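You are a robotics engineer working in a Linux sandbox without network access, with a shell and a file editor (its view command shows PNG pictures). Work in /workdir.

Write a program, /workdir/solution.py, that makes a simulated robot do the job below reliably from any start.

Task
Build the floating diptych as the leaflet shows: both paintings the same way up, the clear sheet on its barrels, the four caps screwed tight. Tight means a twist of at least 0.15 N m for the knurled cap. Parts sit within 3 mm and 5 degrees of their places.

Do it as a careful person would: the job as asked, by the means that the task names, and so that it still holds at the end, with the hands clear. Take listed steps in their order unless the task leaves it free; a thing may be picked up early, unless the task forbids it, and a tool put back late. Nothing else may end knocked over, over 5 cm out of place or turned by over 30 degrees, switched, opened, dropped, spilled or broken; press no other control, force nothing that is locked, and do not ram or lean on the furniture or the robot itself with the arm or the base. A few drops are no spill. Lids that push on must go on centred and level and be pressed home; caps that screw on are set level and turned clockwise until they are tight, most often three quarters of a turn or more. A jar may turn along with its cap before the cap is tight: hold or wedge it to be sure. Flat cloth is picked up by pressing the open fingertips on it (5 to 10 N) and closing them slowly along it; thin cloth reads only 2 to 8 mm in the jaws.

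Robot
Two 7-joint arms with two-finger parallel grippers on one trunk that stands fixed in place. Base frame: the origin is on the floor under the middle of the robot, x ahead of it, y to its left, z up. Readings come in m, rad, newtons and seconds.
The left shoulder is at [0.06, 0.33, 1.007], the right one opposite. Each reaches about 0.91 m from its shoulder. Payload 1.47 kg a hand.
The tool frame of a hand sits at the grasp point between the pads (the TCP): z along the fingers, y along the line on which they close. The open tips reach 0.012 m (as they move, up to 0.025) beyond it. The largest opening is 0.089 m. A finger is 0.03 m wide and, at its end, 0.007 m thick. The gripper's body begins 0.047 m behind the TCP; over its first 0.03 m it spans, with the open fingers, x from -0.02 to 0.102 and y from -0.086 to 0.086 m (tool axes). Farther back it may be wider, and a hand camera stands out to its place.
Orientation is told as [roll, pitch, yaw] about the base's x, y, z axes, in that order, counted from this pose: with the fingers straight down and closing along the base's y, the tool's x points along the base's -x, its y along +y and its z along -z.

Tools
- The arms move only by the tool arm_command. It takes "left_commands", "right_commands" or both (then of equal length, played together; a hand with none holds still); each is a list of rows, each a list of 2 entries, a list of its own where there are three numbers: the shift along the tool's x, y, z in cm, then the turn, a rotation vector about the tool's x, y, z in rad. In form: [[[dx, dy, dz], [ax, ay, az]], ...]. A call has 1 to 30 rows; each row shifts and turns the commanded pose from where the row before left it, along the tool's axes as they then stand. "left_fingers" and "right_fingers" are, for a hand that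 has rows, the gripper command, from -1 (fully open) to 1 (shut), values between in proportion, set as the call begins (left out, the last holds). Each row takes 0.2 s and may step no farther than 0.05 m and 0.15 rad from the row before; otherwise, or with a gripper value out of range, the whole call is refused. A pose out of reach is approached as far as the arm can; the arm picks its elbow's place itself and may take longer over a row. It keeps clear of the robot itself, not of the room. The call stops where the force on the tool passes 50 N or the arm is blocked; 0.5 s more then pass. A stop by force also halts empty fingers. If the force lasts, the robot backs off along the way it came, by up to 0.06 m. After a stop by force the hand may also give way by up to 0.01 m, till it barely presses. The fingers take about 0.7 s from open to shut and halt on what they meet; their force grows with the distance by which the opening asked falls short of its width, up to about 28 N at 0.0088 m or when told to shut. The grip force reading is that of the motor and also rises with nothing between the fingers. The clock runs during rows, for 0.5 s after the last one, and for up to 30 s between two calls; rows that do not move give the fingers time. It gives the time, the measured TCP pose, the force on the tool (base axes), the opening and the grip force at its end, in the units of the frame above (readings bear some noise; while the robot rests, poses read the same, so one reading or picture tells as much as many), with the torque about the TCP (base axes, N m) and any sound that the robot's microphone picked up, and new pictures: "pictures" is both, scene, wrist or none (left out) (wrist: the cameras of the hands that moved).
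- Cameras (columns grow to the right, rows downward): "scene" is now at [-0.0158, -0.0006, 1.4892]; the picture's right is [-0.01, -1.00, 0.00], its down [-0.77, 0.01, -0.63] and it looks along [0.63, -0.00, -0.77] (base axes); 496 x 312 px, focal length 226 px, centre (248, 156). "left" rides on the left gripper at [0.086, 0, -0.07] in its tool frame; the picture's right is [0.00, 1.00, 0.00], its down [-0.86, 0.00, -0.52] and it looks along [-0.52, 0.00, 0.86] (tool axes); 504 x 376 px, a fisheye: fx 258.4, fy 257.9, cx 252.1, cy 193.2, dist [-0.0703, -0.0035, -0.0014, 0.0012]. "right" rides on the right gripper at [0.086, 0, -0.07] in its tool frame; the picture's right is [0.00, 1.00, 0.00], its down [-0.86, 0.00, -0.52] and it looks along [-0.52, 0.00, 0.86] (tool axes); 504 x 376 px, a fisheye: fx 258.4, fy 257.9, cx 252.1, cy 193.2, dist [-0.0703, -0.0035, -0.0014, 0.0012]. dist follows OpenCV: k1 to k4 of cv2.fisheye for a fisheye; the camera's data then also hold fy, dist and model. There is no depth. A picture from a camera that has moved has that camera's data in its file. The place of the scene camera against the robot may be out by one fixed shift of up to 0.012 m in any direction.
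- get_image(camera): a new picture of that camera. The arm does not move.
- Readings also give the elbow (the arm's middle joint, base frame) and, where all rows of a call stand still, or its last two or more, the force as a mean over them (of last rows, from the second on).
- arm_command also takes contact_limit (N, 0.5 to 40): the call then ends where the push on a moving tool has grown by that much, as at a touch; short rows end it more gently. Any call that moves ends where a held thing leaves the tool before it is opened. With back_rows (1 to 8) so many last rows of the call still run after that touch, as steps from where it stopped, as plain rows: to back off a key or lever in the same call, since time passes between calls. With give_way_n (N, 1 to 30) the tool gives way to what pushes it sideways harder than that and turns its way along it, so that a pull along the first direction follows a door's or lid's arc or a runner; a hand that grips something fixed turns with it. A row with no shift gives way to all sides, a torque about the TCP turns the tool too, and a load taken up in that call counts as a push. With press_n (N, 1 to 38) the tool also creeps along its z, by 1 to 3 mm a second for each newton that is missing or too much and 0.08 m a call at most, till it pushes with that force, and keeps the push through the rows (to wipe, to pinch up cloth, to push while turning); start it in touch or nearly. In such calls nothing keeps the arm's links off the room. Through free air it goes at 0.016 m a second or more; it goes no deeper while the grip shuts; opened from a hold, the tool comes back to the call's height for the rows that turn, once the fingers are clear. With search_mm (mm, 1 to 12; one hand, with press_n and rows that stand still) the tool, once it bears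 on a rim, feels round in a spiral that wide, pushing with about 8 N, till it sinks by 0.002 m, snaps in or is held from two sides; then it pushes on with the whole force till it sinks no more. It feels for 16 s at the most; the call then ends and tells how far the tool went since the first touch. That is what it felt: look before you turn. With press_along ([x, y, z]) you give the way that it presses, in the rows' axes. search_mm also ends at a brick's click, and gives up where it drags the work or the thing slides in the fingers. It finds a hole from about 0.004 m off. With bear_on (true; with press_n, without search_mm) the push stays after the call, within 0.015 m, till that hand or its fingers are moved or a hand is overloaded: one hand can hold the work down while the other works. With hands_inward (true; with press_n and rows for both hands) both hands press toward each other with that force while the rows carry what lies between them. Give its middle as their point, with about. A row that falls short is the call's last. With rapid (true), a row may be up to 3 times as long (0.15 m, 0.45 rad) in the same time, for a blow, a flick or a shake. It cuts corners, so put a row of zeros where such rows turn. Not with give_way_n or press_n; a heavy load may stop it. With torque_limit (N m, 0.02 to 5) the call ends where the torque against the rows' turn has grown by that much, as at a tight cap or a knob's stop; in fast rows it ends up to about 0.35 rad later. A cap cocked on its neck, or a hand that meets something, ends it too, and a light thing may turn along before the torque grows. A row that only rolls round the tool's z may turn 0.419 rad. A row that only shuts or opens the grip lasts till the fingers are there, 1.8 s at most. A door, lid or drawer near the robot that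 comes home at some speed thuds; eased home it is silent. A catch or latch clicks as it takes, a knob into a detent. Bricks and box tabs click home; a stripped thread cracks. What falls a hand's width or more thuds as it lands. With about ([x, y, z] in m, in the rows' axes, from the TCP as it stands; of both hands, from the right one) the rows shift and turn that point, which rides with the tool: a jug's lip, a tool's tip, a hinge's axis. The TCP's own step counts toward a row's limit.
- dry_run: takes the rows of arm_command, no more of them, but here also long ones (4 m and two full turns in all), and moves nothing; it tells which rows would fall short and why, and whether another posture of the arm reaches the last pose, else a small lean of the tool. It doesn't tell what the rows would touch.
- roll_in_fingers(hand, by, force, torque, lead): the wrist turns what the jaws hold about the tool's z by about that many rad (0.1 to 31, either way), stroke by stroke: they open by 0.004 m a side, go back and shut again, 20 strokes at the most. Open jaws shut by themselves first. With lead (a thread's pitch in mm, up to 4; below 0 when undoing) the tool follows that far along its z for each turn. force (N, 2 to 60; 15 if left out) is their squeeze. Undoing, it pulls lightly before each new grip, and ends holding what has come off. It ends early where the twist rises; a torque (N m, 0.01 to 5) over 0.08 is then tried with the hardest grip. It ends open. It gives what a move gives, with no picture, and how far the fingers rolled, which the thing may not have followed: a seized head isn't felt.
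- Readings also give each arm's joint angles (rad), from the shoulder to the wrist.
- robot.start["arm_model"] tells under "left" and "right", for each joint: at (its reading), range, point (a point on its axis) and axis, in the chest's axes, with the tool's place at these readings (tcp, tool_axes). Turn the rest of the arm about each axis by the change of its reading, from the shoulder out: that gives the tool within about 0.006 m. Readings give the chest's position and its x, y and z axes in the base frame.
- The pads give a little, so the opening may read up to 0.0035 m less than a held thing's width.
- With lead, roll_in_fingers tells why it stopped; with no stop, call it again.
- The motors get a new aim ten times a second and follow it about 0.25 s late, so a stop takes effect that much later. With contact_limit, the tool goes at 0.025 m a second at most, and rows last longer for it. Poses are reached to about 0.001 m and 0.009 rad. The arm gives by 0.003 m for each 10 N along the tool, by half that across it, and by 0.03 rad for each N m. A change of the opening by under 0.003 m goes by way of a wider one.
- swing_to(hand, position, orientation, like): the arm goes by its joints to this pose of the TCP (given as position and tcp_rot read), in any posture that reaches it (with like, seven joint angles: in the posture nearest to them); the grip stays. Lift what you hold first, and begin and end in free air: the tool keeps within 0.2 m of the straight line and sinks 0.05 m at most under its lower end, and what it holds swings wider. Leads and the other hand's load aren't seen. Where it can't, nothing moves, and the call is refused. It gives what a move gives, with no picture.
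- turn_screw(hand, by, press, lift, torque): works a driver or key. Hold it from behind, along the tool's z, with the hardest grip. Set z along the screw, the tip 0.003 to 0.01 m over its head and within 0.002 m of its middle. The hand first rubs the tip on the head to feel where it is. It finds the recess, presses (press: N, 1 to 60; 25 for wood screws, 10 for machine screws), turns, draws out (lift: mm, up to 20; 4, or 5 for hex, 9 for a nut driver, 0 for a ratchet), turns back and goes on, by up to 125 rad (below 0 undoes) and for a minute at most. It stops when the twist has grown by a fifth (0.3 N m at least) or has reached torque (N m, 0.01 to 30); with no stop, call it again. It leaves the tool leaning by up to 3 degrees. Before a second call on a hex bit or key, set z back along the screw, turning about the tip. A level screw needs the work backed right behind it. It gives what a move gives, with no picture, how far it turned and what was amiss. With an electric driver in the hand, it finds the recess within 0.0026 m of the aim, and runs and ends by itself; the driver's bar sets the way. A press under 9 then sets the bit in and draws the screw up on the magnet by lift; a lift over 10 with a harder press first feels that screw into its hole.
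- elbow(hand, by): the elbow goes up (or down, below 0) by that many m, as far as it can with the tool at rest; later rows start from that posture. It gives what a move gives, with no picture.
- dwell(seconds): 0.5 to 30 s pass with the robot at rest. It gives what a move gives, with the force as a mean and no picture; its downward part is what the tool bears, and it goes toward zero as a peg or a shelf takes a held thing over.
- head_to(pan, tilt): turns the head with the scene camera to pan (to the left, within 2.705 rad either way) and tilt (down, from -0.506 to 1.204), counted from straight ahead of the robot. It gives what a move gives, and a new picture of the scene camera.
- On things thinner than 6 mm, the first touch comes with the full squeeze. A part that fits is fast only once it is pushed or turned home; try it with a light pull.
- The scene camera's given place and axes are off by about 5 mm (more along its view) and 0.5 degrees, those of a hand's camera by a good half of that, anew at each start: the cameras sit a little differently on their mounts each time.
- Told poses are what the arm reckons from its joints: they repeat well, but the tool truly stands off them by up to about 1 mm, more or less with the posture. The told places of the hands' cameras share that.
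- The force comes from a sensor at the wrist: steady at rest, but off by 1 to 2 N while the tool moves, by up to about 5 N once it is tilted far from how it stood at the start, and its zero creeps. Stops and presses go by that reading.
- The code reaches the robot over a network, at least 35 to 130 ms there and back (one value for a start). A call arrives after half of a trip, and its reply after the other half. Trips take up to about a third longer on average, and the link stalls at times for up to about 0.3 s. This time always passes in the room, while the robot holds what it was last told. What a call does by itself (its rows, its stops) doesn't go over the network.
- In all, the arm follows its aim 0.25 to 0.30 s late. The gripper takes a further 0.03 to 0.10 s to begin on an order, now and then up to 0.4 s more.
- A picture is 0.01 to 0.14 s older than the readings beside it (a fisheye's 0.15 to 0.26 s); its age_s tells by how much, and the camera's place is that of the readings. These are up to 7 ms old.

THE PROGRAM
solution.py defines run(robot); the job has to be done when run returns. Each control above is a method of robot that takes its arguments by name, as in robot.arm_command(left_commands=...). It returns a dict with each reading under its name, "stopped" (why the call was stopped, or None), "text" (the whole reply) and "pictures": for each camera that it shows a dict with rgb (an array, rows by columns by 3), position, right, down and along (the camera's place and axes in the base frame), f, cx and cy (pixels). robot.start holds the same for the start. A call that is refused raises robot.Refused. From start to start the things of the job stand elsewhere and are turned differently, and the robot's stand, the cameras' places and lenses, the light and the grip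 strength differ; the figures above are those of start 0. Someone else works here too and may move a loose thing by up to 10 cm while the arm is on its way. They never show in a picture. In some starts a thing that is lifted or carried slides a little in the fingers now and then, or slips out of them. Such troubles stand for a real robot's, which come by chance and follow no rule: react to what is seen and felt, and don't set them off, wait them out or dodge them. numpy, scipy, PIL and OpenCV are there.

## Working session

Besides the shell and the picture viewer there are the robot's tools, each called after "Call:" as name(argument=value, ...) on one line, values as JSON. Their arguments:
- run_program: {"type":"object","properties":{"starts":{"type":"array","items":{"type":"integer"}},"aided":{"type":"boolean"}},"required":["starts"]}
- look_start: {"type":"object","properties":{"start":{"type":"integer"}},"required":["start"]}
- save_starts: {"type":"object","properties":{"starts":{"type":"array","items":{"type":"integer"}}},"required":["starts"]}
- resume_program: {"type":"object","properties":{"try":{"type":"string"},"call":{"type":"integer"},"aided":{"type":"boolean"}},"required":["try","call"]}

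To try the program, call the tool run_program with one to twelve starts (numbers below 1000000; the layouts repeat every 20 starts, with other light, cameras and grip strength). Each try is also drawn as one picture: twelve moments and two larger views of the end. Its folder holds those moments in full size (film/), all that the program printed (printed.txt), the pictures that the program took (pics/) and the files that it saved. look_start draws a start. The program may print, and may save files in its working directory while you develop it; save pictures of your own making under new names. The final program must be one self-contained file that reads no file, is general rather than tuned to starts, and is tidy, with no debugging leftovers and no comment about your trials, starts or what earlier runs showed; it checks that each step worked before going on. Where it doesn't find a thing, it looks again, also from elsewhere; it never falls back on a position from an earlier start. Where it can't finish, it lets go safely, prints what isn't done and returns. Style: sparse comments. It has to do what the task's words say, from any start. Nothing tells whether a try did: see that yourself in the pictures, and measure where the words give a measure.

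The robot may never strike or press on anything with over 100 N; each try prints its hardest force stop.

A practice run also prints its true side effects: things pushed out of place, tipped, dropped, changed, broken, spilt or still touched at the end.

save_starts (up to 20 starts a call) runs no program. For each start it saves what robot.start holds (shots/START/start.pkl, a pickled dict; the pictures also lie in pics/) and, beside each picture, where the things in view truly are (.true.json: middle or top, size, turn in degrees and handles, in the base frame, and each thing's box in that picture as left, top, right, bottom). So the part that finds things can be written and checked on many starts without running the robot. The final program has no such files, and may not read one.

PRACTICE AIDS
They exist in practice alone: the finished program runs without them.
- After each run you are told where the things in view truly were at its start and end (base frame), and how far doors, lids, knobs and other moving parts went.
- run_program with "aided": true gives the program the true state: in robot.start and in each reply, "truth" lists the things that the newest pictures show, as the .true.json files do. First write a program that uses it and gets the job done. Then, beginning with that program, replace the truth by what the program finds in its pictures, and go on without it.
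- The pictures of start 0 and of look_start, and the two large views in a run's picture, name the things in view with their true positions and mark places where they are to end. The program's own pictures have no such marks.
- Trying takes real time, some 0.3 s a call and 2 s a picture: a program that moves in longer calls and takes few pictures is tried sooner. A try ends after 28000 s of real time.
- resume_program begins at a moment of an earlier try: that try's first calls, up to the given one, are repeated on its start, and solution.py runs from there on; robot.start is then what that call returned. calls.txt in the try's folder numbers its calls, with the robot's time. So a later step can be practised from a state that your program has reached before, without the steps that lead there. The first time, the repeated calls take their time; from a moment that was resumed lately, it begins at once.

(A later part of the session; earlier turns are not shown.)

```bash
cd /workdir; cat src/60_job.py
```

```text
# ---------------------------------------------------------------- the job

@dataclass
class Hold:
    """A part in a hand; grip is the part's pose in the tool's frame."""
    arm: Arm
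    part: Part
    grip: Pose
    pitch: float = 0.0

    @property
    def pose(self):
        return self.arm.pose @ self.grip

    @property
    def axes(self):
        """Along the pads, across them and up."""
        across = self.arm.pose.R[:, 1]
        along = unit(np.cross(across, EZ))
        return np.stack([along, across, np.cross(along, across)], 1)

    def is_firm(self):
        return abs(self.arm.width - self.part.kind.width) < 0.0035

    def set_pose(self, pose):
        self.grip = self.arm.pose.inverse() @ pose
        self.arm.load = self.grip.at(corners(self.part.kind.half))

    def tool_for(self, pose):
        return pose @ self.grip.inverse()


@dataclass
class Plan:
    cost: float
    arm: Arm
    tool: Pose
    direct: bool


def crowding(gap, wanted=0.012):
    return 60 * max(0.0, wanted - gap) + 4 * (gap < 0.003)


def is_ready(part):
    """Whether the part can go to its seat as it lies, or must first be stood level."""
    return part.kind is PAINTING or part.kind.round and part.pose.tilt < 0.07


def grips(part):
    """Tool poses that take the part by its sides, each with a cost.

    A lying barrel is best taken near one end with the camera's side lowered, so that it can be upended.
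    """
    kind = part.kind
    frame = Pose.flat(part.pose.p, heading(part.pose.R[:, 2])) if kind.round and not is_ready(part) else part.pose
    facings = np.arange(24) * PI / 12 if kind.round and is_ready(part) else (0.0, PI)
    for facing, pitch, lift in itertools.product(
            facings, (0.0, 0.15, -0.15, 0.3, -0.3, 0.45, 0.6, 0.75), (0.0, 0.003, 0.006, 0.009)):
        along, cost = np.clip(-0.025 * pitch, -0.007, 0.007), 2.5 * pitch ** 2 + 3 * (kind is LYING)
        if kind is LYING and pitch <= 0:
            along, cost = -0.0055 - 0.006 * pitch, 2 * (pitch + 0.3)
        height = kind.tip_height + lift - kind.half[2] + 0.015 * abs(math.sin(pitch)) + along * math.sin(pitch)
        if height < (0.0 if kind is LYING else kind.half[2] - 0.004):
            axes = tool_axes(facing, pitch)
            yield cost + 120 * lift, frame @ Pose(EZ * height - axes @ [along, 0, fingertip(kind.width)], axes)


class Job:
    def __init__(self, robot):
        self.robot = robot
        self.scene = Scene()
        self.arms = self.left, self.right = Arm(robot, "left", self.scene), Arm(robot, "right", self.scene)
        self.hold = None
        self.lost = None
        self.sheet_grip = None
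        self.surveys = 0
        self.random = np.random.default_rng(0)

    def attempt(self, what, step, *arguments, tries=4):
        for _ in range(tries):
            try:
                log("==", what)
                return step(*arguments)
            except (Mishap, self.robot.Refused) as mishap:
                log("MISHAP", what, mishap)
                reason = mishap
                self.free_hands()
        raise Stuck(f"{what}: {reason}")

    def use(self, arm):
        """Takes the other hand out of the way, and sets this arm's elbow right if it has wandered."""
        (self.left if arm is self.right else self.right).go_home()
        if abs(arm.swivel) > 0.7 and not self.hold:
            arm.go_home()
        return arm

    def free_hands(self):
        """Sets down what a hand still holds, and lifts the hands."""
        if self.sheet_grip:
            self.return_sheet()
        hold = self.hold
        if hold and abs(hold.arm.width - hold.part.kind.width) < 0.006:
            try:
                self.put_aside()
            except (Mishap, self.robot.Refused):
                hold.arm.move(hold.arm.pose.moved(-EZ * 0.09), contact_limit=4)
        if self.hold:
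            hold.part.pose = hold.pose
            self.hold, self.lost = None, (hold.arm, hold.part)
            hold.arm.let_go(hold.part.kind.opening)
        for arm in self.arms:
            arm.load = np.zeros((0, 3))
            if self.scene.board is not None and norm(arm.raised(arm.pose).p - arm.pose.p) > 0.002:
                arm.move(arm.raised(arm.pose))

    # -------- getting bearings

    def overview(self):
        """Finds the large things roughly with the head camera."""
        scene = self.scene
        for pan, tilt in ((0.0, 0.9), (0.25, 0.8), (-0.25, 1.0), (0.0, 0.7)):
            view = View(self.robot.head_to(pan=pan, tilt=tilt)["pictures"]["scene"])
            middle = np.array([0.55, 0.0, TABLE_GUESS + 2 * (BOARD[2] + PLAQUE[2])])
            plaque = search(view, empty_plaque_outline, middle, (0.3, 0.45), 0.004, yaws(0, 6, 0.08), least=0.5)
            if not plaque:
                continue
            scene.plaque = fit([view], empty_plaque_outline, plaque[0][1], level_spread(0.01, 1e-5, 0.1), (3, 2)).pose
            base = scene.plaque.p - EZ * 2 * PLAQUE[2]
            board = search(view, board_outline, base, 0.15, 0.005, yaws(0, 10, 0.02), least=0.3)
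            leaflet = search(view, functools.partial(leaflet_outline, share=0.3), base + [0.22, 0, -2 * BOARD[2]],
                             (0.17, 0.3), 0.005, yaws(0, 9, 0.05), least=0.45)
            sheets = search(view.without([scene.plaque.at(corners(PLAQUE + 0.01))]), sheet_outline, base + EZ * 0.047,
                            (0.15, 0.45), 0.004, yaws(0, 5, 0.08), count=3, least=0.08)
            log("overview", plaque[0][0], [s for s, _ in board], [s for s, _ in leaflet], [(round(s, 2), p.p) for s, p in sheets])
            if board and leaflet and sheets:
                scene.board = board[0][1]
                scene.leaflet = fit([view], leaflet_outline, leaflet[0][1], level_spread(0.01, 1e-5, 0.05), (4, 3, 2)).pose
                return [scene.plaque.inverse() @ pose for _, pose in sheets]
        raise Stuck("the plaque, the board, the leaflet or the sheet is not to be seen")

    def view_of(self, arm, target, facing, height, pitch=0.0, opening=FULL_OPENING):
        """A picture with the target in its middle and the fingertips about height over it."""
        axes = tool_axes(facing, pitch)
        pose = arm.leaning(Pose(target + axes @ [0.5 * height - 0.02, 0, -height], axes), target)
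        for _ in range(15):
            if self.scene.from_leaflet(arm.points(pose, opening or arm.width)).min() > 0.03:
                break
            pose = pose.moved(-self.scene.leaflet.R[:, 0] * 0.015)
        self.use(arm).travel(pose, opening)
        return arm.look()

    def calibrate(self, arm):
        """Feels the plaque's height, then fits its pose and the camera's mount to pictures from several sides."""
        scene, views = self.scene, []
        outward = heading(scene.plaque.p - arm.shoulder)
        for twist, height, aside in ((0, 0.2, 0), (-1.9, 0.11, 0), (0, 0.075, -0.05), (1.9, 0.11, 0), (0, 0.075, 0.05)):
            views.append(self.view_of(arm, scene.plaque.at(EY * aside * arm.sign), outward - arm.sign * twist, height))
            if len(views) == 1:
                found = search(views[0], empty_plaque_outline, scene.plaque.p, 0.13, 0.002, yaws(scene.plaque.yaw, 10, 0.04), least=0.3)
                if not found:
                    self.overview()
                    raise Mishap("the plaque is not where it was seen")
                shift = found[0][1].p - scene.plaque.p
                scene.plaque = found[0][1]
                if norm(shift) < 0.035:
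                    scene.board, scene.leaflet = scene.board.moved(shift), scene.leaflet.moved(shift)
        rough = fit(views, plaque_skyline, scene.plaque, level_spread(0.01, 0.02, 0.05), (12, 8, 4, 2), mount=arm.mount, blur=1e-3)
        if not rough.good(0.6, 200):
            raise Mishap("the pictures of the plaque disagree")
        spot = Pose(rough.pose.at([0, arm.sign * STUDS[0][1], fingertip(0.016) - 0.016]), tool_axes(rough.pose.yaw))
        arm.travel(spot, 0.016)
        above = arm.lower(spot, 0.032, force=3) - 0.016
        arm.move(arm.raised(arm.pose))
        if abs(above) > 0.013:
            raise Mishap("the plaque was not felt where it was seen")
        found = fit(views, plaque_skyline, rough.pose.moved(EZ * above), [0.01, 0.01, 1e-4, 0.001, 0.001, 0.05],
                    (10, 4, 2, 2), mount=rough.mount, blur=1e-3)
        if not found.good(0.7, 200):
            raise Mishap("the plaque's felt height doesn't agree with its pictures")
        log("calibrate", arm.side, rough.pose.p, found.pose.p, rotvec(found.pose.R) * 1000, round(found.share, 2), found.mount * 1000)
        rise = EZ * (found.pose.p[2] - scene.plaque.p[2])
        scene.board, scene.leaflet = scene.board.moved(rise), scene.leaflet.moved(rise)
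        arm.mount, scene.plaque = found.mount, found.pose.levelled()

    def find_sheet(self, guesses):
        scene = self.scene
        for guess in guesses:
            arm = self.left if scene.plaque.local(guess.p)[1] > -0.1 else self.right
            for _ in range(2):
                view = self.view_of(arm, guess.p, guess.yaw, 0.115)
                if apart(guess.p, scene.plaque.p) > 0.2:
                    view = view.without([scene.plaque.at(corners(PLAQUE + 0.003) - EZ * PLAQUE[2])])
                for _, pose in search(view, sheet_outline, guess.p, 0.13, 0.002, yaws(guess.yaw, 10, 0.04), least=0.25):
                    found = fit([view], sheet_outline, pose, level_spread(0.005, 0.003, 0.05), (5, 3, 2))
                    log("sheet", found.pose.p, round(found.pose.yaw, 3), round(found.share, 2), found.count)
                    if found.good(0.65, 50) and apart(pose.p, guess.p) < 0.03:
                        scene.sheet = found.pose
                        return
                    guess = pose
        raise Mishap("the clear sheet is not to be seen")

    def survey(self):
        """Looks over the table for loose parts; later rounds look from other sides and farther."""
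        scene, later = self.scene, self.surveys > 0
        self.surveys += 1
        spots = [(self.right, -0.06, 0.03), (self.right, -0.08, -0.19), (self.right, -0.07, -0.43),
                 (self.right, 0.14, -0.45), (self.right, 0.12, -0.27)]
        if self.surveys % 3 == 0:
            spots += [(self.left, 0.04, 0.13), (self.left, -0.08, 0.33)]
        views = []
        for arm, x, y in spots:
            spot = scene.board.at([x, y, 0]) + later * self.random.normal(0, 0.025, 3) * [1, 1, 0]
            facing = scene.board.yaw + arm.sign * (PI / 2 if self.surveys % 2 else 0.5)
            views.append((spot, self.view_of(arm, spot, facing, 0.22, -0.25)))
        if not later:
            pictures = [view for _, view in views]
            board = fit(pictures, board_outline, scene.board, level_spread(0.02, 1e-5, 0.03), (16, 8, 4, 2))
            leaflet = fit(pictures, leaflet_outline, scene.leaflet, level_spread(0.01, 1e-5, 0.04), (12, 6, 3, 2))
            log("board", board.pose.p, round(board.pose.yaw, 3), round(board.share, 2), "leaflet", leaflet.pose.p, round(leaflet.pose.yaw, 3), round(leaflet.share, 2), leaflet.pose.p - scene.leaflet.p)
            scene.board = board.pose if board.good(0.4) else scene.board
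            scene.leaflet = leaflet.pose if leaflet.good(0.4) else scene.leaflet
        scene.sightings = []
        for spot, view in views:
            scene.spot(view, KINDS, spot, 0.22)
        if later:
            scene.spot(views[0][1], KINDS, scene.plaque.p, PLAQUE[:2], on_plaque=True)
        log("survey", [(p.name + "L" * (p.kind is LYING), p.pose.p, round(p.score, 2)) for p in scene.loose], len(scene.sightings))

    def get_bearings(self):
        for arm in self.arms:
            arm.swing_home()
        sheets = self.overview()
        self.attempt("calibrating the left camera", self.calibrate, self.left)
        self.attempt("finding the sheet", self.find_sheet, [self.scene.plaque @ pose for pose in sheets], tries=2)
        self.attempt("calibrating the right camera", self.calibrate, self.right)

    def refind_plaque(self, arm):
        for twist, height in ((0.0, 0.16), (-1.2 * arm.sign, 0.22)):
            view = self.view_of(arm, self.scene.plaque.p, heading(self.scene.plaque.p - arm.shoulder) + twist, height,
                                opening=None if self.hold else FULL_OPENING)
            if self.scene.track_plaque(view, arm.load_hulls()) is not None:
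                return
        raise Mishap("the plaque is not to be seen")

    # -------- picking up

    def seat_tool(self, hold, seat):
        """The best tool pose that puts the held part on its seat, with its cost."""
        arm, kind, options = hold.arm, hold.part.kind, []
        for yaw in np.arange(24) * PI / 12 if kind.round else [0.0]:
            tool = hold.tool_for(self.scene.plaque @ seat @ Pose.flat([0, 0, 0], yaw))
            if arm.reaches(tool) and arm.reaches(tool.moved(EZ * HOVER)):
                options.append((0.15 * arm.posture(tool)[1] ** 2, tool))
        best = (math.inf, None)
        for cost, tool in sorted(options, key=lambda option: option[0]):
            if cost < best[0]:
                gap = self.scene.room(tool.at(hand_points(round(kind.width + 0.008, 3))), but=hold.part)
                best = min(best, (cost + 100 * max(0.0, 0.003 - gap) + 10 * (gap < -0.003), tool), key=lambda option: option[0])
        return best

    def plan_pick(self, part, seat, near=None):
        """The cheapest grip that is clear of everything; near is a tool pose to keep close to."""
        scene, kind, best = self.scene, part.kind, Plan(math.inf, None, None, False)
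        seat_costs = {}
        for arm in (self.right, self.left):
            options = []
            for cost, tool in grips(part):
                turn = 0.3 * tool.angle_to(near) if near else self.random.uniform(0, 0.05)
                if apart(tool.p, arm.shoulder) < 0.9:
                    options.append((cost + turn + 0.03 * arm.posture(tool)[1] ** 2 + 0.8 * (arm is self.left), tool))
            for cost, tool in sorted(options, key=lambda option: option[0]):
                if cost >= best.cost:
                    break
                if not (arm.reaches(tool) and arm.reaches(tool.moved(EZ * 0.07))):
                    continue
                points = arm.points(tool, kind.opening, kind.width)
                if scene.headroom(points) < 0.002:
                    continue
                leaflet = scene.from_leaflet(np.r_[points, points + EZ * 0.07]).min()
                cost += crowding(scene.room(points, but=part)) + crowding(leaflet, 0.03) + 10 * (leaflet < 0)
                direct = is_ready(part)
                if direct and cost < best.cost:
                    grip = tool.inverse() @ part.pose
                    key = (arm, *np.round(np.r_[grip.p, grip.R[:, 0 if kind is PAINTING else 2]], 3))
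                    if key not in seat_costs:
                        seat_costs[key] = self.seat_tool(Hold(arm, part, grip), seat)[0]
                    direct = seat_costs[key] < 3
                    cost += min(seat_costs[key], 3)
                if cost < best.cost:
                    best = Plan(cost, arm, tool, direct)
        return best

    def look_for(self, arm, part):
        """Looks below the place where a part was last held."""
        scene, self.lost = self.scene, None
        scene.forget(part)
        spot = np.r_[part.pose.p[:2], scene.height(part.pose.p)]
        view = self.view_of(arm, spot, heading(spot - arm.shoulder), 0.12)
        scene.track_plaque(view)
        if part.kind is PAINTING:
            found = scene.tumbled_painting(view, spot, 0.09)
            part = Part(PAINTING, found.pose, part.name)
            if found.good(PAINTING.least_share, 50) and read_painting(view, part):
                return scene.note(part)
        for on_plaque in (False, True):
            scene.spot(view, [kind for kind in KINDS if kind.name == part.kind.name], spot, 0.15, on_plaque)

    def choose(self, name, seat):
        if self.lost:
            self.look_for(*self.lost)
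        for _ in range(4):
            parts = [part for part in self.scene.loose if part.name == name]
            if parts:
                plans = [(self.plan_pick(part, seat), part) for part in parts]
                plan, part = min(plans, key=lambda pair: pair[0].cost + 3 * (not is_ready(pair[1])) - 4 * min(pair[1].rank(), 0.2))
                if plan.cost < 12:
                    return part, plan
            self.survey()
        raise Mishap(f"no {name} is to be seen that a hand can get at")

    def approach(self, name, seat):
        """Goes over a part and looks at it until the grip planned on it holds still."""
        scene = self.scene
        part, plan = self.choose(name, seat)
        for _ in range(8):
            log("plan", part.name, part.pose.p, plan.arm.side, round(plan.cost, 2), plan.direct, "lean/twist", plan.arm.posture(plan.tool))
            arm = self.use(plan.arm)
            arm.travel(arm.raised(plan.tool, part.kind.width), part.kind.opening)
            view = arm.look()
            if not scene.examine(view, part) or part.name != name:
                scene.spot(view, KINDS, part.pose.p, 0.13)
                part, plan = self.choose(name, seat)
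                continue
            scene.spot(view, KINDS, part.pose.p, 0.08)
            before, plan = plan, self.plan_pick(part, seat, plan.tool)
            if plan.cost >= 12:
                raise Mishap(f"no hand can get at the {name}")
            if plan.arm is arm and apart(plan.tool.p, before.tool.p) < 0.015 and plan.tool.angle_to(before.tool) < 0.3:
                return part, plan
        raise Mishap(f"the {name} can't be made out")

    def pick(self, part, plan):
        arm, kind = plan.arm, part.kind
        if arm.lower(plan.tool, 0.026, force=5) > 0.003:
            self.scene.refute(part)
            raise Mishap("the fingers met something on the way down")
        arm.set_fingers(kind.width - 0.008)
        if abs(arm.width - kind.width) > 0.0035:
            arm.let_go(kind.opening)
            self.scene.refute(part)
            raise Mishap(f"the fingers missed the {part.name}")
        grip = plan.tool.inverse() @ part.pose
        grip.p += (plan.tool.p[2] - arm.pose.p[2]) * EZ @ plan.tool.R
        grip.p[1] = 0.0
        self.hold = Hold(arm, part, grip, math.asin(plan.tool.R[2, 0]))
        arm.load = grip.at(corners(kind.half))
        if is_ready(part):
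            self.measure_grip(arm.look())
        if arm.move(arm.raised(arm.pose)):
            raise Mishap(f"the {part.name} slipped out")

    def measure_grip(self, view):
        """Sees where between the fingers the part stands, before it is lifted."""
        hold, kind = self.hold, self.hold.part.kind
        spread = [0.002, 0.0004, 1e-5] + ([1e-5] * 3 if kind.round else [0.003, 0.003, 0.01])
        starts = [hold.pose.moved(hold.axes[:, 0] * shift) for shift in (0.0, -0.004, 0.004, -0.008, 0.008)]
        found = max((fit([view], kind.outline, start, spread, (4, 3, 2), hold.axes) for start in starts), key=lambda f: f.count)
        log("grip rest", (found.pose.p - hold.pose.p) @ hold.axes * 1000, round(found.share, 2), found.count)
        if not found.good(0.5, 9):
            raise Mishap(f"the {hold.part.name} can't be made out in the fingers")
        hold.set_pose(found.pose)

    def measure_slide(self, view):
        """Sees whether the part has slid down or turned in the fingers; gives by how much."""
        hold, kind = self.hold, self.hold.part.kind
        if not hold.is_firm():
            raise Mishap(f"the {hold.part.name} is no longer held as it was")
        before = hold.pose
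        kept = fit([view], kind.outline, before, [0.0004, 0.0003, 0.0002, 0.002, 0.002, 0.005], (3, 2), hold.axes)
        spread = [0.0004, 0.0003, 0.002, 0.002, 0.01, 0.005] if kind is CAP else [0.002, 0.0004, 0.002, 0.005, 0.1, 0.01]
        slid = max((fit([view], kind.outline, before.moved(-EZ * drop), spread, (5, 3, 2, 2), hold.axes)
                    for drop in (0.002, 0.005, 0.008)), key=lambda f: f.count)
        log("grip air", (kept.pose.p - before.p) @ hold.axes * 1000, round(kept.share, 2), kept.count, "|", (slid.pose.p - before.p) @ hold.axes * 1000, rotvec(slid.pose.R @ before.R.T) @ hold.axes, round(slid.share, 2), slid.count)
        if slid.good(0.55, 9) and slid.share > kept.share + 0.2:
            log("SLID")
            hold.set_pose(slid.pose)
        return max(norm(hold.pose.p - before.p), 0.03 * hold.pose.angle_to(before))

    def put_aside(self):
        """Sets the held part down on a free spot; a barrel that lay on its side is stood up."""
        scene, hold = self.scene, self.hold
        arm, part, kind = hold.arm, hold.part, hold.part.kind
        upend = kind is LYING and hold.pitch < 0.05
        pitch = min(hold.pitch + 1.4, 1.2) if upend else hold.pitch
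        twists = (-1.6 * arm.sign,) if upend else (0.0, 1.0, -1.0, 1.7, -1.7)
        options = []
        for x, y, twist in itertools.product(np.arange(-0.12, 0.3, 0.03), np.arange(-0.56, 0.15, 0.035), twists):
            spot = scene.board.at([x, y, 0])
            floors = {scene.height(spot + nudge) for nudge in corners(kind.half[0] + 0.02)}
            if len(floors) > 1 or max(floors) > scene.board.p[2] + 0.001:
                continue
            outward = heading(spot - arm.shoulder)
            pose = Pose(spot, tool_axes(outward + twist, pitch) @ hold.grip.R)
            pose = pose.levelled() if kind is PAINTING else pose
            pose.p[2] = max(floors) + kind.extent(pose.R, EZ)
            askew = max(0.0, abs(wrap(pose.yaw - outward)) - 1.8) * (kind is PAINTING)
            cramped = max(0.0, (0.44 if upend else 0.38) - apart(spot, arm.shoulder))
            options.append((3 * apart(spot, scene.plaque.p) + 0.1 * abs(twist) + 2 * askew + 12 * cramped, pose))
        for _, pose in sorted(options, key=lambda option: option[0]):
            tool = hold.tool_for(pose)
            if scene.room(pose.at(corners(kind.half)), but=part) > 0.04 and arm.reaches(tool) and arm.reaches(tool.moved(EZ * 0.07)):
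                points = arm.points(tool, kind.opening)
                if scene.room(points, but=part) > 0.015 and scene.headroom(points) > -0.003:
                    break
        else:
            raise Mishap("there is no free spot on the table")
        log("aside", part.name, pose.p, upend, arm.posture(tool))
        arm.travel(tool)
        arm.lower(tool.moved(-EZ * 0.008), 0.03, force=3)
        pose = arm.pose @ hold.grip
        part.kind = BARREL if upend else kind
        part.pose = Pose.flat([*pose.p[:2], scene.height(pose.p) + part.kind.half[2]], 0.0 if part.kind.round else pose.yaw)
        self.hold = None
        arm.let_go(kind.opening)

    # -------- building in

    def hover(self, seat):
        """Brings the held part over its seat and measures both from there; gives the tool pose that seats it."""
        hold, scene, kind = self.hold, self.scene, self.hold.part.kind
        for _ in range(4):
            tool = self.seat_tool(hold, seat)[1]
            if tool is None:
                raise Mishap("the seat is out of reach with this grip")
            hold.arm.travel(tool.moved(EZ * HOVER))
            view = hold.arm.look()
            slid = self.measure_slide(view)
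            moved = scene.track_plaque(view, hold.arm.load_hulls())
            if moved is None:
                self.refind_plaque(hold.arm)
            elif max(moved, slid) < 0.004:
                target = scene.plaque @ seat
                if kind.round:
                    target = Pose(target.p + self.sight_stud(view, target.p), hold.pose.levelled().R)
                return hold.tool_for(target)
        raise Mishap("the seat keeps shifting")

    def sight_stud(self, view, point):
        """How far the stud stands from this point, as the stud itself or the barrel around it shows."""
        scene = self.scene
        outline, height, trust = (barrel_rim, BARREL_H, 0.9) if scene.sheet_on else (stud_outline, STUD_HEIGHT, 0.6)
        guess = Pose.flat([*point[:2], scene.plaque.p[2] + height / 2])
        found = fit([view.without(self.hold.arm.load_hulls())], outline, guess, level_spread(0.0015, 1e-5, 1e-5), (4, 3, 2))
        log("stud", (found.pose.p - guess.p) * 1000, round(found.share, 2), found.count)
        return (found.pose.p - guess.p) * trust * found.good(0.6, 14)

    def insert(self, seat):
        """Lowers the held part into its pocket or onto its stud."""
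        arm, part = self.hold.arm, self.hold.part
        tool = self.hover(seat)
        if part.kind is CAP:
            # Off centre, the cap tells how high it stands on the stud's tip.
            rim = arm.lower(tool.moved(tool.R[:, 1] * 0.0035 - EZ * 0.003), 0.018) - 0.003
            through = rim - 0.0018
            log("stud tip", rim * 1000)
        else:
            rim, through = (STUD_HEIGHT, STUD_HEIGHT - 0.006) if part.kind is BARREL else (2 * POCKET[2], 0.0018)
            arm.move(tool.moved(EZ * (rim + 0.005)), shift=0.02, contact_limit=4)
        if not feel_for_hole({arm: tool}, rim, through):
            arm.move(arm.raised(arm.pose))
            raise Mishap(f"the {part.name} won't go in")
        short = arm.pose.p[2] - tool.p[2]
        if part.kind is BARREL and short > 0.003:
            arm.move(arm.pose.moved(-EZ * short), shift=0.005, contact_limit=8, give_way_n=2)
        part.pose = self.scene.plaque @ seat
        self.hold = None
        arm.let_go(part.kind.width + 0.008)

    def is_seated(self, arm, kind, seat):
        """Looks from where the hand is and, in doubt, once more from another side."""
        scene = self.scene
        spread = [0.003, 0.003, 0.001, 0.05, 0.05, 0.05] if kind is PAINTING else level_spread(0.003, 1e-5, 1e-5)
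        for again in (False, True):
            point = scene.plaque.at(seat.p)
            view = self.view_of(arm, point, heading(point - arm.shoulder) - arm.sign * 0.9, 0.08) if again else arm.look()
            scene.track_plaque(view)
            place = scene.plaque @ seat
            found = fit([view], barrel_rim if kind is BARREL else kind.outline, place, spread, (5, 3, 2))
            log("seated?", kind.name, (found.pose.p - place.p) * 1000, rotvec(found.pose.R @ place.R.T) * 57.3, round(found.share, 2), found.count)
            if found.good(0.5, 12) and found.pose.angle_to(place) < 0.035 \
                    and apart(found.pose.p, place.p) < (0.0025 if kind is PAINTING else 0.004):
                return True
        return False

    def install(self, name, seat):
        for _ in range(4):
            part, plan = self.approach(name, seat)
            self.pick(part, plan)
            if plan.direct:
                break
            self.put_aside()
        else:
            raise Mishap(f"the {name} can't be brought into a good grip")
        self.insert(seat)
        if not self.is_seated(plan.arm, part.kind, seat):
            self.lost = plan.arm, part
            raise Mishap(f"the {name} is not on its seat")
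        self.scene.forget(part)
        self.scene.seats.append(Part(part.kind, seat, name))
```

```bash
cd /workdir; cat src/70_sheet.py src/debug.py build.py
```

```text
    # -------- the sheet

    def notch(self, arm, sheet, back=0.0):
        """The tool pose whose slanted fingers cradle the sheet's short edge on that arm's side."""
        z, upper = unit(np.array([0, -arm.sign, -1.0])), unit(np.array([0, -arm.sign, 1.0]))
        p = EY * arm.sign * (SHEET[1] - BITE) + EZ * SHEET[2] - z * (fingertip(NOTCH) + back) - upper * NOTCH / 2
        return sheet @ Pose(p, np.stack([EX, np.cross(z, EX), z], 1))

    def carry_sheet(self, way, turn=0.0, **options):
        """Shifts both hands, and turns them about the point between them."""
        middle, turn = self.between_hands().p, rot(EZ * turn)
        goals = {arm: Pose(middle + way + turn @ (arm.pose.p - middle), turn @ arm.pose.R) for arm in self.arms}
        for _ in range(4):
            stopped = move(goals, **options)
            if not self.holds_sheet():
                raise Mishap("the sheet slipped out")
            if not stopped or TOUCHED in stopped:
                return
        raise Mishap(stopped)

    def holds_sheet(self):
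        return max(arm.width for arm in self.arms) > NOTCH - SQUEEZE + 0.0012

    def between_hands(self):
        left, right = self.left.pose.p, self.right.pose.p
        return Pose.flat((left + right) / 2, heading(left - right) - PI / 2)

    def see_sheet(self, guess):
        views = [arm.look() for arm in self.arms]
        found = fit(views, sheet_outline, guess, [0.004, 0.004, 0.0005, 0.003, 0.02, 0.03], (10, 6, 3, 2))
        log("see_sheet", (found.pose.p - guess.p) * 1000, rotvec(found.pose.R @ guess.R.T) * 1000, round(found.share, 2), found.count, [((f.pose.p - found.pose.p) * 1000, round(f.share, 2)) for f in (fit([v], sheet_outline, found.pose, level_spread(0.003, 1e-5, 0.005), (3, 2)) for v in views)])
        if not found.good(0.4, 40):
            raise Mishap("the sheet is not where it was expected")
        return views, found.pose

    def take_sheet(self):
        scene = self.scene
        self.find_sheet([scene.sheet])
        for arm in self.arms:
            arm.travel(self.notch(arm, scene.sheet, 0.05), NOTCH + 0.018)
        move({arm: self.notch(arm, scene.sheet, 0.045) for arm in self.arms}, rest=2)
        seen = self.see_sheet(scene.sheet)[1]
        if apart(seen.p, scene.sheet.p) > 0.004:
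            raise Mishap("the sheet has been moved")
        move({arm: self.notch(arm, scene.sheet, 0.03) for arm in self.arms})
        if move({arm: self.notch(arm, scene.sheet) for arm in self.arms}, shift=0.005, contact_limit=5):
            move({arm: self.notch(arm, scene.sheet, 0.045) for arm in self.arms})
            raise Mishap("the fingers met something at the sheet")
        play({arm: [] for arm in self.arms}, NOTCH - SQUEEZE, rest=4)
        self.sheet_grip = self.between_hands().inverse() @ scene.sheet
        if not self.holds_sheet():
            raise Mishap("the fingers missed the sheet")

    def held_sheet(self):
        return self.between_hands() @ self.sheet_grip

    def bring_sheet(self, place, **options):
        """Carries the sheet level over a place, then down or up to it."""
        sheet = self.held_sheet()
        self.carry_sheet((place.p - sheet.p) * [1, 1, 0], wrap(place.yaw - sheet.yaw), shift=0.025)
        self.carry_sheet(EZ * (place.p[2] - self.held_sheet().p[2]), shift=0.008, contact_limit=4, **options)

    def release_sheet(self):
        self.scene.sheet, self.sheet_grip = self.held_sheet(), None
        play({arm: [] for arm in self.arms}, NOTCH + 0.008, rest=4)
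        move({arm: arm.pose @ Pose.flat([0, 0, -0.045]) for arm in self.arms}, shift=0.015)

    def return_sheet(self):
        """Lays a sheet that won't go on back where it was taken from."""
        place = self.scene.sheet
        try:
            self.carry_sheet(EZ * max(0.0, place.p[2] + 0.025 - self.held_sheet().p[2]), shift=0.015)
            self.bring_sheet(place.moved(-EZ * 0.003))
        except Mishap:
            pass
        self.release_sheet()

    def aim_sheet(self):
        """Gives the hands' poses that seat the sheet, measured where it leaves the plaque's far edge in view."""
        scene = self.scene
        for _ in range(4):
            lookout = Pose.flat([-0.015, 0, STUD_HEIGHT + SHEET[2] + 0.008])
            self.bring_sheet(scene.plaque @ lookout, rest=2)
            views, sheet = self.see_sheet(self.held_sheet())
            self.sheet_grip = self.between_hands().inverse() @ sheet
            plaque = fit(views, plaque_outline, scene.plaque, level_spread(0.002, 0.001, 0.015), (6, 3, 2), blur=1e-3)
            log("sheet over plaque", (plaque.pose.p - scene.plaque.p) * 1000, round(plaque.pose.yaw, 4), round(plaque.share, 2), plaque.count, "off", (sheet.p - plaque.pose.at(lookout.p)) * 1000, round(sheet.yaw - plaque.pose.yaw, 4))
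            if not plaque.good(0.4, 30):
                raise Mishap("the plaque is not under the sheet")
            scene.plaque = Pose(np.r_[plaque.pose.p[:2], scene.plaque.p[2]], plaque.pose.R)
            if max(apart(sheet.at(stud), scene.plaque.at(lookout.p + stud)) for stud in STUDS) < 0.0015:
                break
        way = scene.plaque.moved(EZ * SHEET_HEIGHT) @ Pose.flat(sheet.p, sheet.yaw).inverse()
        return {arm: way @ arm.pose for arm in self.arms}

    def lay_sheet(self):
        self.take_sheet()
        self.carry_sheet(EZ * 0.025, shift=0.015)
        rim = STUD_HEIGHT - BARREL_H
        for probes in (6, 12, 18):
            goals = self.aim_sheet()
            move({arm: goal.moved(EZ * (rim + 0.008)) for arm, goal in goals.items()}, shift=0.008, rest=1)
            if feel_for_hole(goals, rim + 0.002, rim / 2, force=3, probes=probes):
                return self.release_sheet()
            self.carry_sheet(EZ * 0.008, shift=0.008)
        raise Mishap("the sheet won't go over the studs")

    def install_sheet(self):
        scene = self.scene
        self.lay_sheet()
        place = scene.plaque.moved(EZ * SHEET_HEIGHT)
        view = self.view_of(self.right, place.p, place.yaw, 0.11)
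        found = fit([view], sheet_outline, place, [0.004, 0.004, 0.005, 0.05, 0.05, 0.03], (8, 5, 3, 2))
        log("sheet seated?", (found.pose.p - place.p) * 1000, rotvec(found.pose.R @ place.R.T) * 57.3, round(found.share, 2), found.count)
        if not (found.good(0.5, 40) and found.pose.p[2] < place.p[2] + 0.004 and found.pose.tilt < 0.035):
            raise Mishap("the sheet doesn't lie on the barrels")
        scene.sheet_on = True
        scene.track_plaque(view)

    # -------- the caps

    def tighten(self, seat):
        scene, options = self.scene, []
        for arm, twist in itertools.product((self.right, self.left), (0.0, -0.6, 0.6)):
            cap = scene.plaque @ seat
            tool = arm.posed(cap.p + EZ * (fingertip(CAP.width) + CAP.tip_height + 0.001 - CAP.half[2]), np.zeros(3), twist)
            if arm.reaches(tool) and arm.reaches(tool.moved(EZ * 0.04)):
                options.append((abs(twist) + 2 * (arm is self.left), arm, tool))
        if not options:
            raise Stuck("a cap is out of reach")
        _, arm, tool = min(options, key=lambda option: option[0])
        self.use(arm).travel(tool.moved(EZ * 0.055), CAP.opening)
        view = arm.look()
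        moved = scene.track_plaque(view)
        if moved is None:
            self.refind_plaque(arm)
        if moved is None or moved > 0.01:
            raise Mishap("the plaque has moved")
        cap = fit([view], cap_outline, scene.plaque @ seat, level_spread(0.002, 1e-5, 1e-5), (4, 3, 2))
        log("cap", (cap.pose.p - (scene.plaque @ seat).p) * 1000, round(cap.share, 2), cap.count)
        if arm.lower(Pose(np.r_[cap.pose.p[:2], tool.p[2]], tool.R), 0.016, force=5) > 0.003:
            raise Mishap("the fingers met something at the cap")
        for _ in range(7):
            reply = self.robot.roll_in_fingers(hand=arm.side, by=15, force=20, torque=TIGHT, lead=THREAD_LEAD_MM)
            arm.read(reply)
            log("roll", arm.side, arm.pose.p, reply["clock"], log.extra(reply))
            rolled = re.search(r"fingers.rolled: *(-?[0-9.]+)", reply["text"])
            if "torque asked" in reply["text"] and (not rolled or float(rolled[1]) < 0.25):
                break
        else:
            raise Mishap("the cap turns without getting tight")
        arm.let_go(CAP.opening)
        seat.p[2] -= THREAD_LENGTH
        if not self.is_seated(arm, CAP, seat):
            raise Stuck("a cap is not on its stud")

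    def build(self):
        self.get_bearings()
        for name, y in POCKET_Y.items():
            seat = Pose.flat([0, y, CANVAS[2] - 2 * POCKET[2]])
            self.attempt(f"setting the {name} painting", self.install, name, seat, tries=8)
        for stud in STUDS:
            self.attempt("setting a barrel", self.install, "barrel", Pose.flat(stud + EZ * BARREL_H / 2), tries=8)
        self.attempt("laying the sheet", self.install_sheet)
        for stud in STUDS:
            seat = Pose.flat(stud + EZ * (SHEET_HEIGHT + SHEET[2] + THREAD_LENGTH + CAP_H / 2))
            self.attempt("setting a cap", self.install, "cap", seat, tries=8)
            self.attempt("tightening a cap", self.tighten, seat)

    def stand_clear(self):
        self.free_hands()
        for arm in self.arms:
            if self.scene.leaflet is not None:
                arm.travel(arm.home, FULL_OPENING)


def run(robot):
    job = Job(robot)
    try:
        job.build()
        print("The diptych is built.")
    except (Stuck, Mishap, robot.Refused) as trouble:
        print(f"Not finished, stopped at {trouble}.")
    try:
        job.stand_clear()
    except (Mishap, robot.Refused) as trouble:
        print(f"The hands could not be taken all the way back: {trouble}.")
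    log.truth("end")


import pickle, re, time, traceback
np.set_printoptions(precision=4, suppress=True, linewidth=250)


class _Log:
    def __init__(self):
        self.file, self.count, self.state, self.calls = None, 0, {}, 0

    def fmt(self, a):
        if isinstance(a, np.ndarray):
            return "[" + " ".join(("%.1f" if np.abs(a).max() > 1.3 else "%.4f") % x for x in a.ravel()) + "]"
        if isinstance(a, (list, tuple)):
            return "(" + " ".join(map(self.fmt, a)) + ")"
        return "%.4g" % a if isinstance(a, float) else str(a)

    def __call__(self, *a):
        self.file = self.file or open("log.txt", "w")
        print("%d" % self.calls, *map(self.fmt, a), file=self.file, flush=True)

    def picture(self, arm, reply):
        self.count += 1
        s = arm.scene
        state = {k: (getattr(s, k).p, getattr(s, k).R) for k in ("plaque", "board", "leaflet", "sheet") if getattr(s, k) is not None}
        pickle.dump((reply["pictures"][arm.side], {k: v for k, v in reply.items() if k != "pictures"}, arm.side, arm.mount, state, (arm.pose.p, arm.pose.R, arm.width)), open("p_%d.pkl" % self.count, "wb"))
        self("   pic", self.count, arm.side)

    def move(self, paths, first, options, reply):
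        out = []
        for arm, path in paths.items():
            aim = path[min(first + ROWS, len(path) - 1)]
            out.append((arm.side[0], arm.pose.p, ((arm.pose.p - aim.p) * 1000).round(1).tolist(), round(arm.pose.angle_to(aim) * 1000), arm.force.round(1).tolist(), arm.width, "q", [round(x, 2) for x in reply[arm.side + "_joint angles"][:3]]))
            if not reply["stopped"] and norm(arm.pose.p - aim.p) > 0.003:
                out.append((reply[arm.side + "_joint angles"], self.extra(reply)))
        self("   move", out, options or "", reply["clock"], (reply["stopped"] or "").replace("the force on the tool changed by as much as was asked", "TOUCH")[:70])

    def extra(self, reply):
        return [l[:260] for l in reply["text"].split("\n") if not re.match(r"(left_|right_|chest|head|clock|right joints allow|left joints allow)", l)]

    def truth(self, tag):
        self(tag, "cpu %.0f" % time.process_time())


log = _Log()
_run = run


class _Counted:
    def __init__(self, robot):
        self._robot = robot

    def __getattr__(self, name):
        thing = getattr(self._robot, name)
        if name in ("start", "Refused"):
            return thing

        def call(**k):
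            reply = thing(**k)
            log.calls += 1
            for line in reply["text"].split("\n"):
                if re.search("sound|heard|thud|click|crack", line):
                    log("SOUND", line[:200])
            return reply
        return call


def run(robot):
    try:
        _run(_Counted(robot))
    except Exception:
        log("CRASH", traceback.format_exc())
        print("CRASH", traceback.format_exc()[-300:])
import glob,re,sys
src=''.join(open(f).read() for f in sorted(glob.glob('/workdir/src/[1-8]0_*.py')))
if 'final' in sys.argv:
    src=''.join(l for l in src.splitlines(True) if not re.match(r'\s*log[(.]',l))
else:
    src+=open('/workdir/src/debug.py').read()
compile(src,'solution.py','exec'); open('/workdir/solution.py','w').write(src); print(len(src.splitlines()),'lines')
```

```bash
cd /workdir; cp -r src src_v4; ls runs; cat lg.sh; cat sm.py; cat ed.py; cat rp.py
```

```text
002_start1
003_start7
004_start0
005_start7
006_start7
007_start7
008_start0
008_start10
008_start12
008_start13
008_start15
008_start17
008_start19
008_start2
008_start3
008_start5
008_start8
008_start9
009_start27
009_start36
009_start38
010_start42
010_start44
010_start46
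010_start47
010_start56
010_start58
011_start42
011_start44
011_start46
011_start52
011_start58
011_start59
011_start60
011_start63
012_start58
013_start58
014_start41
014_start42
014_start52
014_start59
014_start60
014_start63
#!/bin/bash
# lg.sh run start [from] [to] : condensed log
awk -v a=${3:-0} -v b=${4:-9999} '$1>=a && $1<=b' runs/$1_start$2/log.txt | grep -v " read \|   move\|   pic" | cut -c1-${W:-200}
import sys,glob,re
for d in sorted(glob.glob(f'/workdir/runs/{sys.argv[1]}_start*')):
    L=open(d+'/log.txt').read().split('\n')
    out=[];n=0;cur=''
    for l in L:
        m=re.match(r'\d+ == (.*)',l)
        if m:
            if n: out.append(f'{cur}{n}')
            n=0;t=m.group(1);cur='P' if 'painting' in t else 'B' if 'barrel' in t else 'S' if 'sheet' in t else 'C'
        if re.match(r'\d+ probe',l): n+=1
    rolls=[];r=0
    for l in L:
        m=re.search(r'fingers rolled: (-?[\d.]+)',l)
        if m: r+=float(m.group(1))
        if m and 'stopped' in l: rolls.append(round(r,1));r=0
    sw=max([abs(float(x)) for l in L for x in re.findall(r' q \(\S+ \S+ ([-\d.]+)\)',l)] or [0])
    print(d.split('start')[-1],' '.join(out),'rolls',rolls,'swivel',sw,'surveys',sum(' survey ' in l for l in L),'aside',sum(' aside ' in l for l in L))
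    for l in L:
        if re.search('MISHAP|SOUND|CRASH|SLID|Error',l): print('    ',l[:150])
def sub(f,*pairs):
    f='/workdir/src/'+f
    s=open(f).read()
    for a,b in zip(pairs[::2],pairs[1::2]):
        assert s.count(a)==1,(f,s.count(a),a)
        s=s.replace(a,b)
    open(f,'w').write(s)
def between(f,a,b,new):
    f='/workdir/src/'+f
    s=open(f).read()
    assert s.count(a)==1,(f,s.count(a),a)
    i=s.index(a); j=s.index(b,i+1) if b else len(s)
    open(f,'w').write(s[:i]+new+s[j:])
import vt,pickle
from vt import *
def _l(*a):
    print(*[np.round(x,4) if isinstance(x,np.ndarray) else x for x in a])
vt.log=_l
def pic(run,n,mount=None):
    p,l,side,m,state,(tp,tR,w)=pickle.load(open(f'/workdir/runs/{run}/p_{n}.pkl','rb'))
    v=View(p,m if mount is None else mount,Pose(tp,tR),w); v.reply=l; v.side=side; v.state={k:Pose(*x) for k,x in state.items()}; v.m=m; v.pic=p
    return v
```

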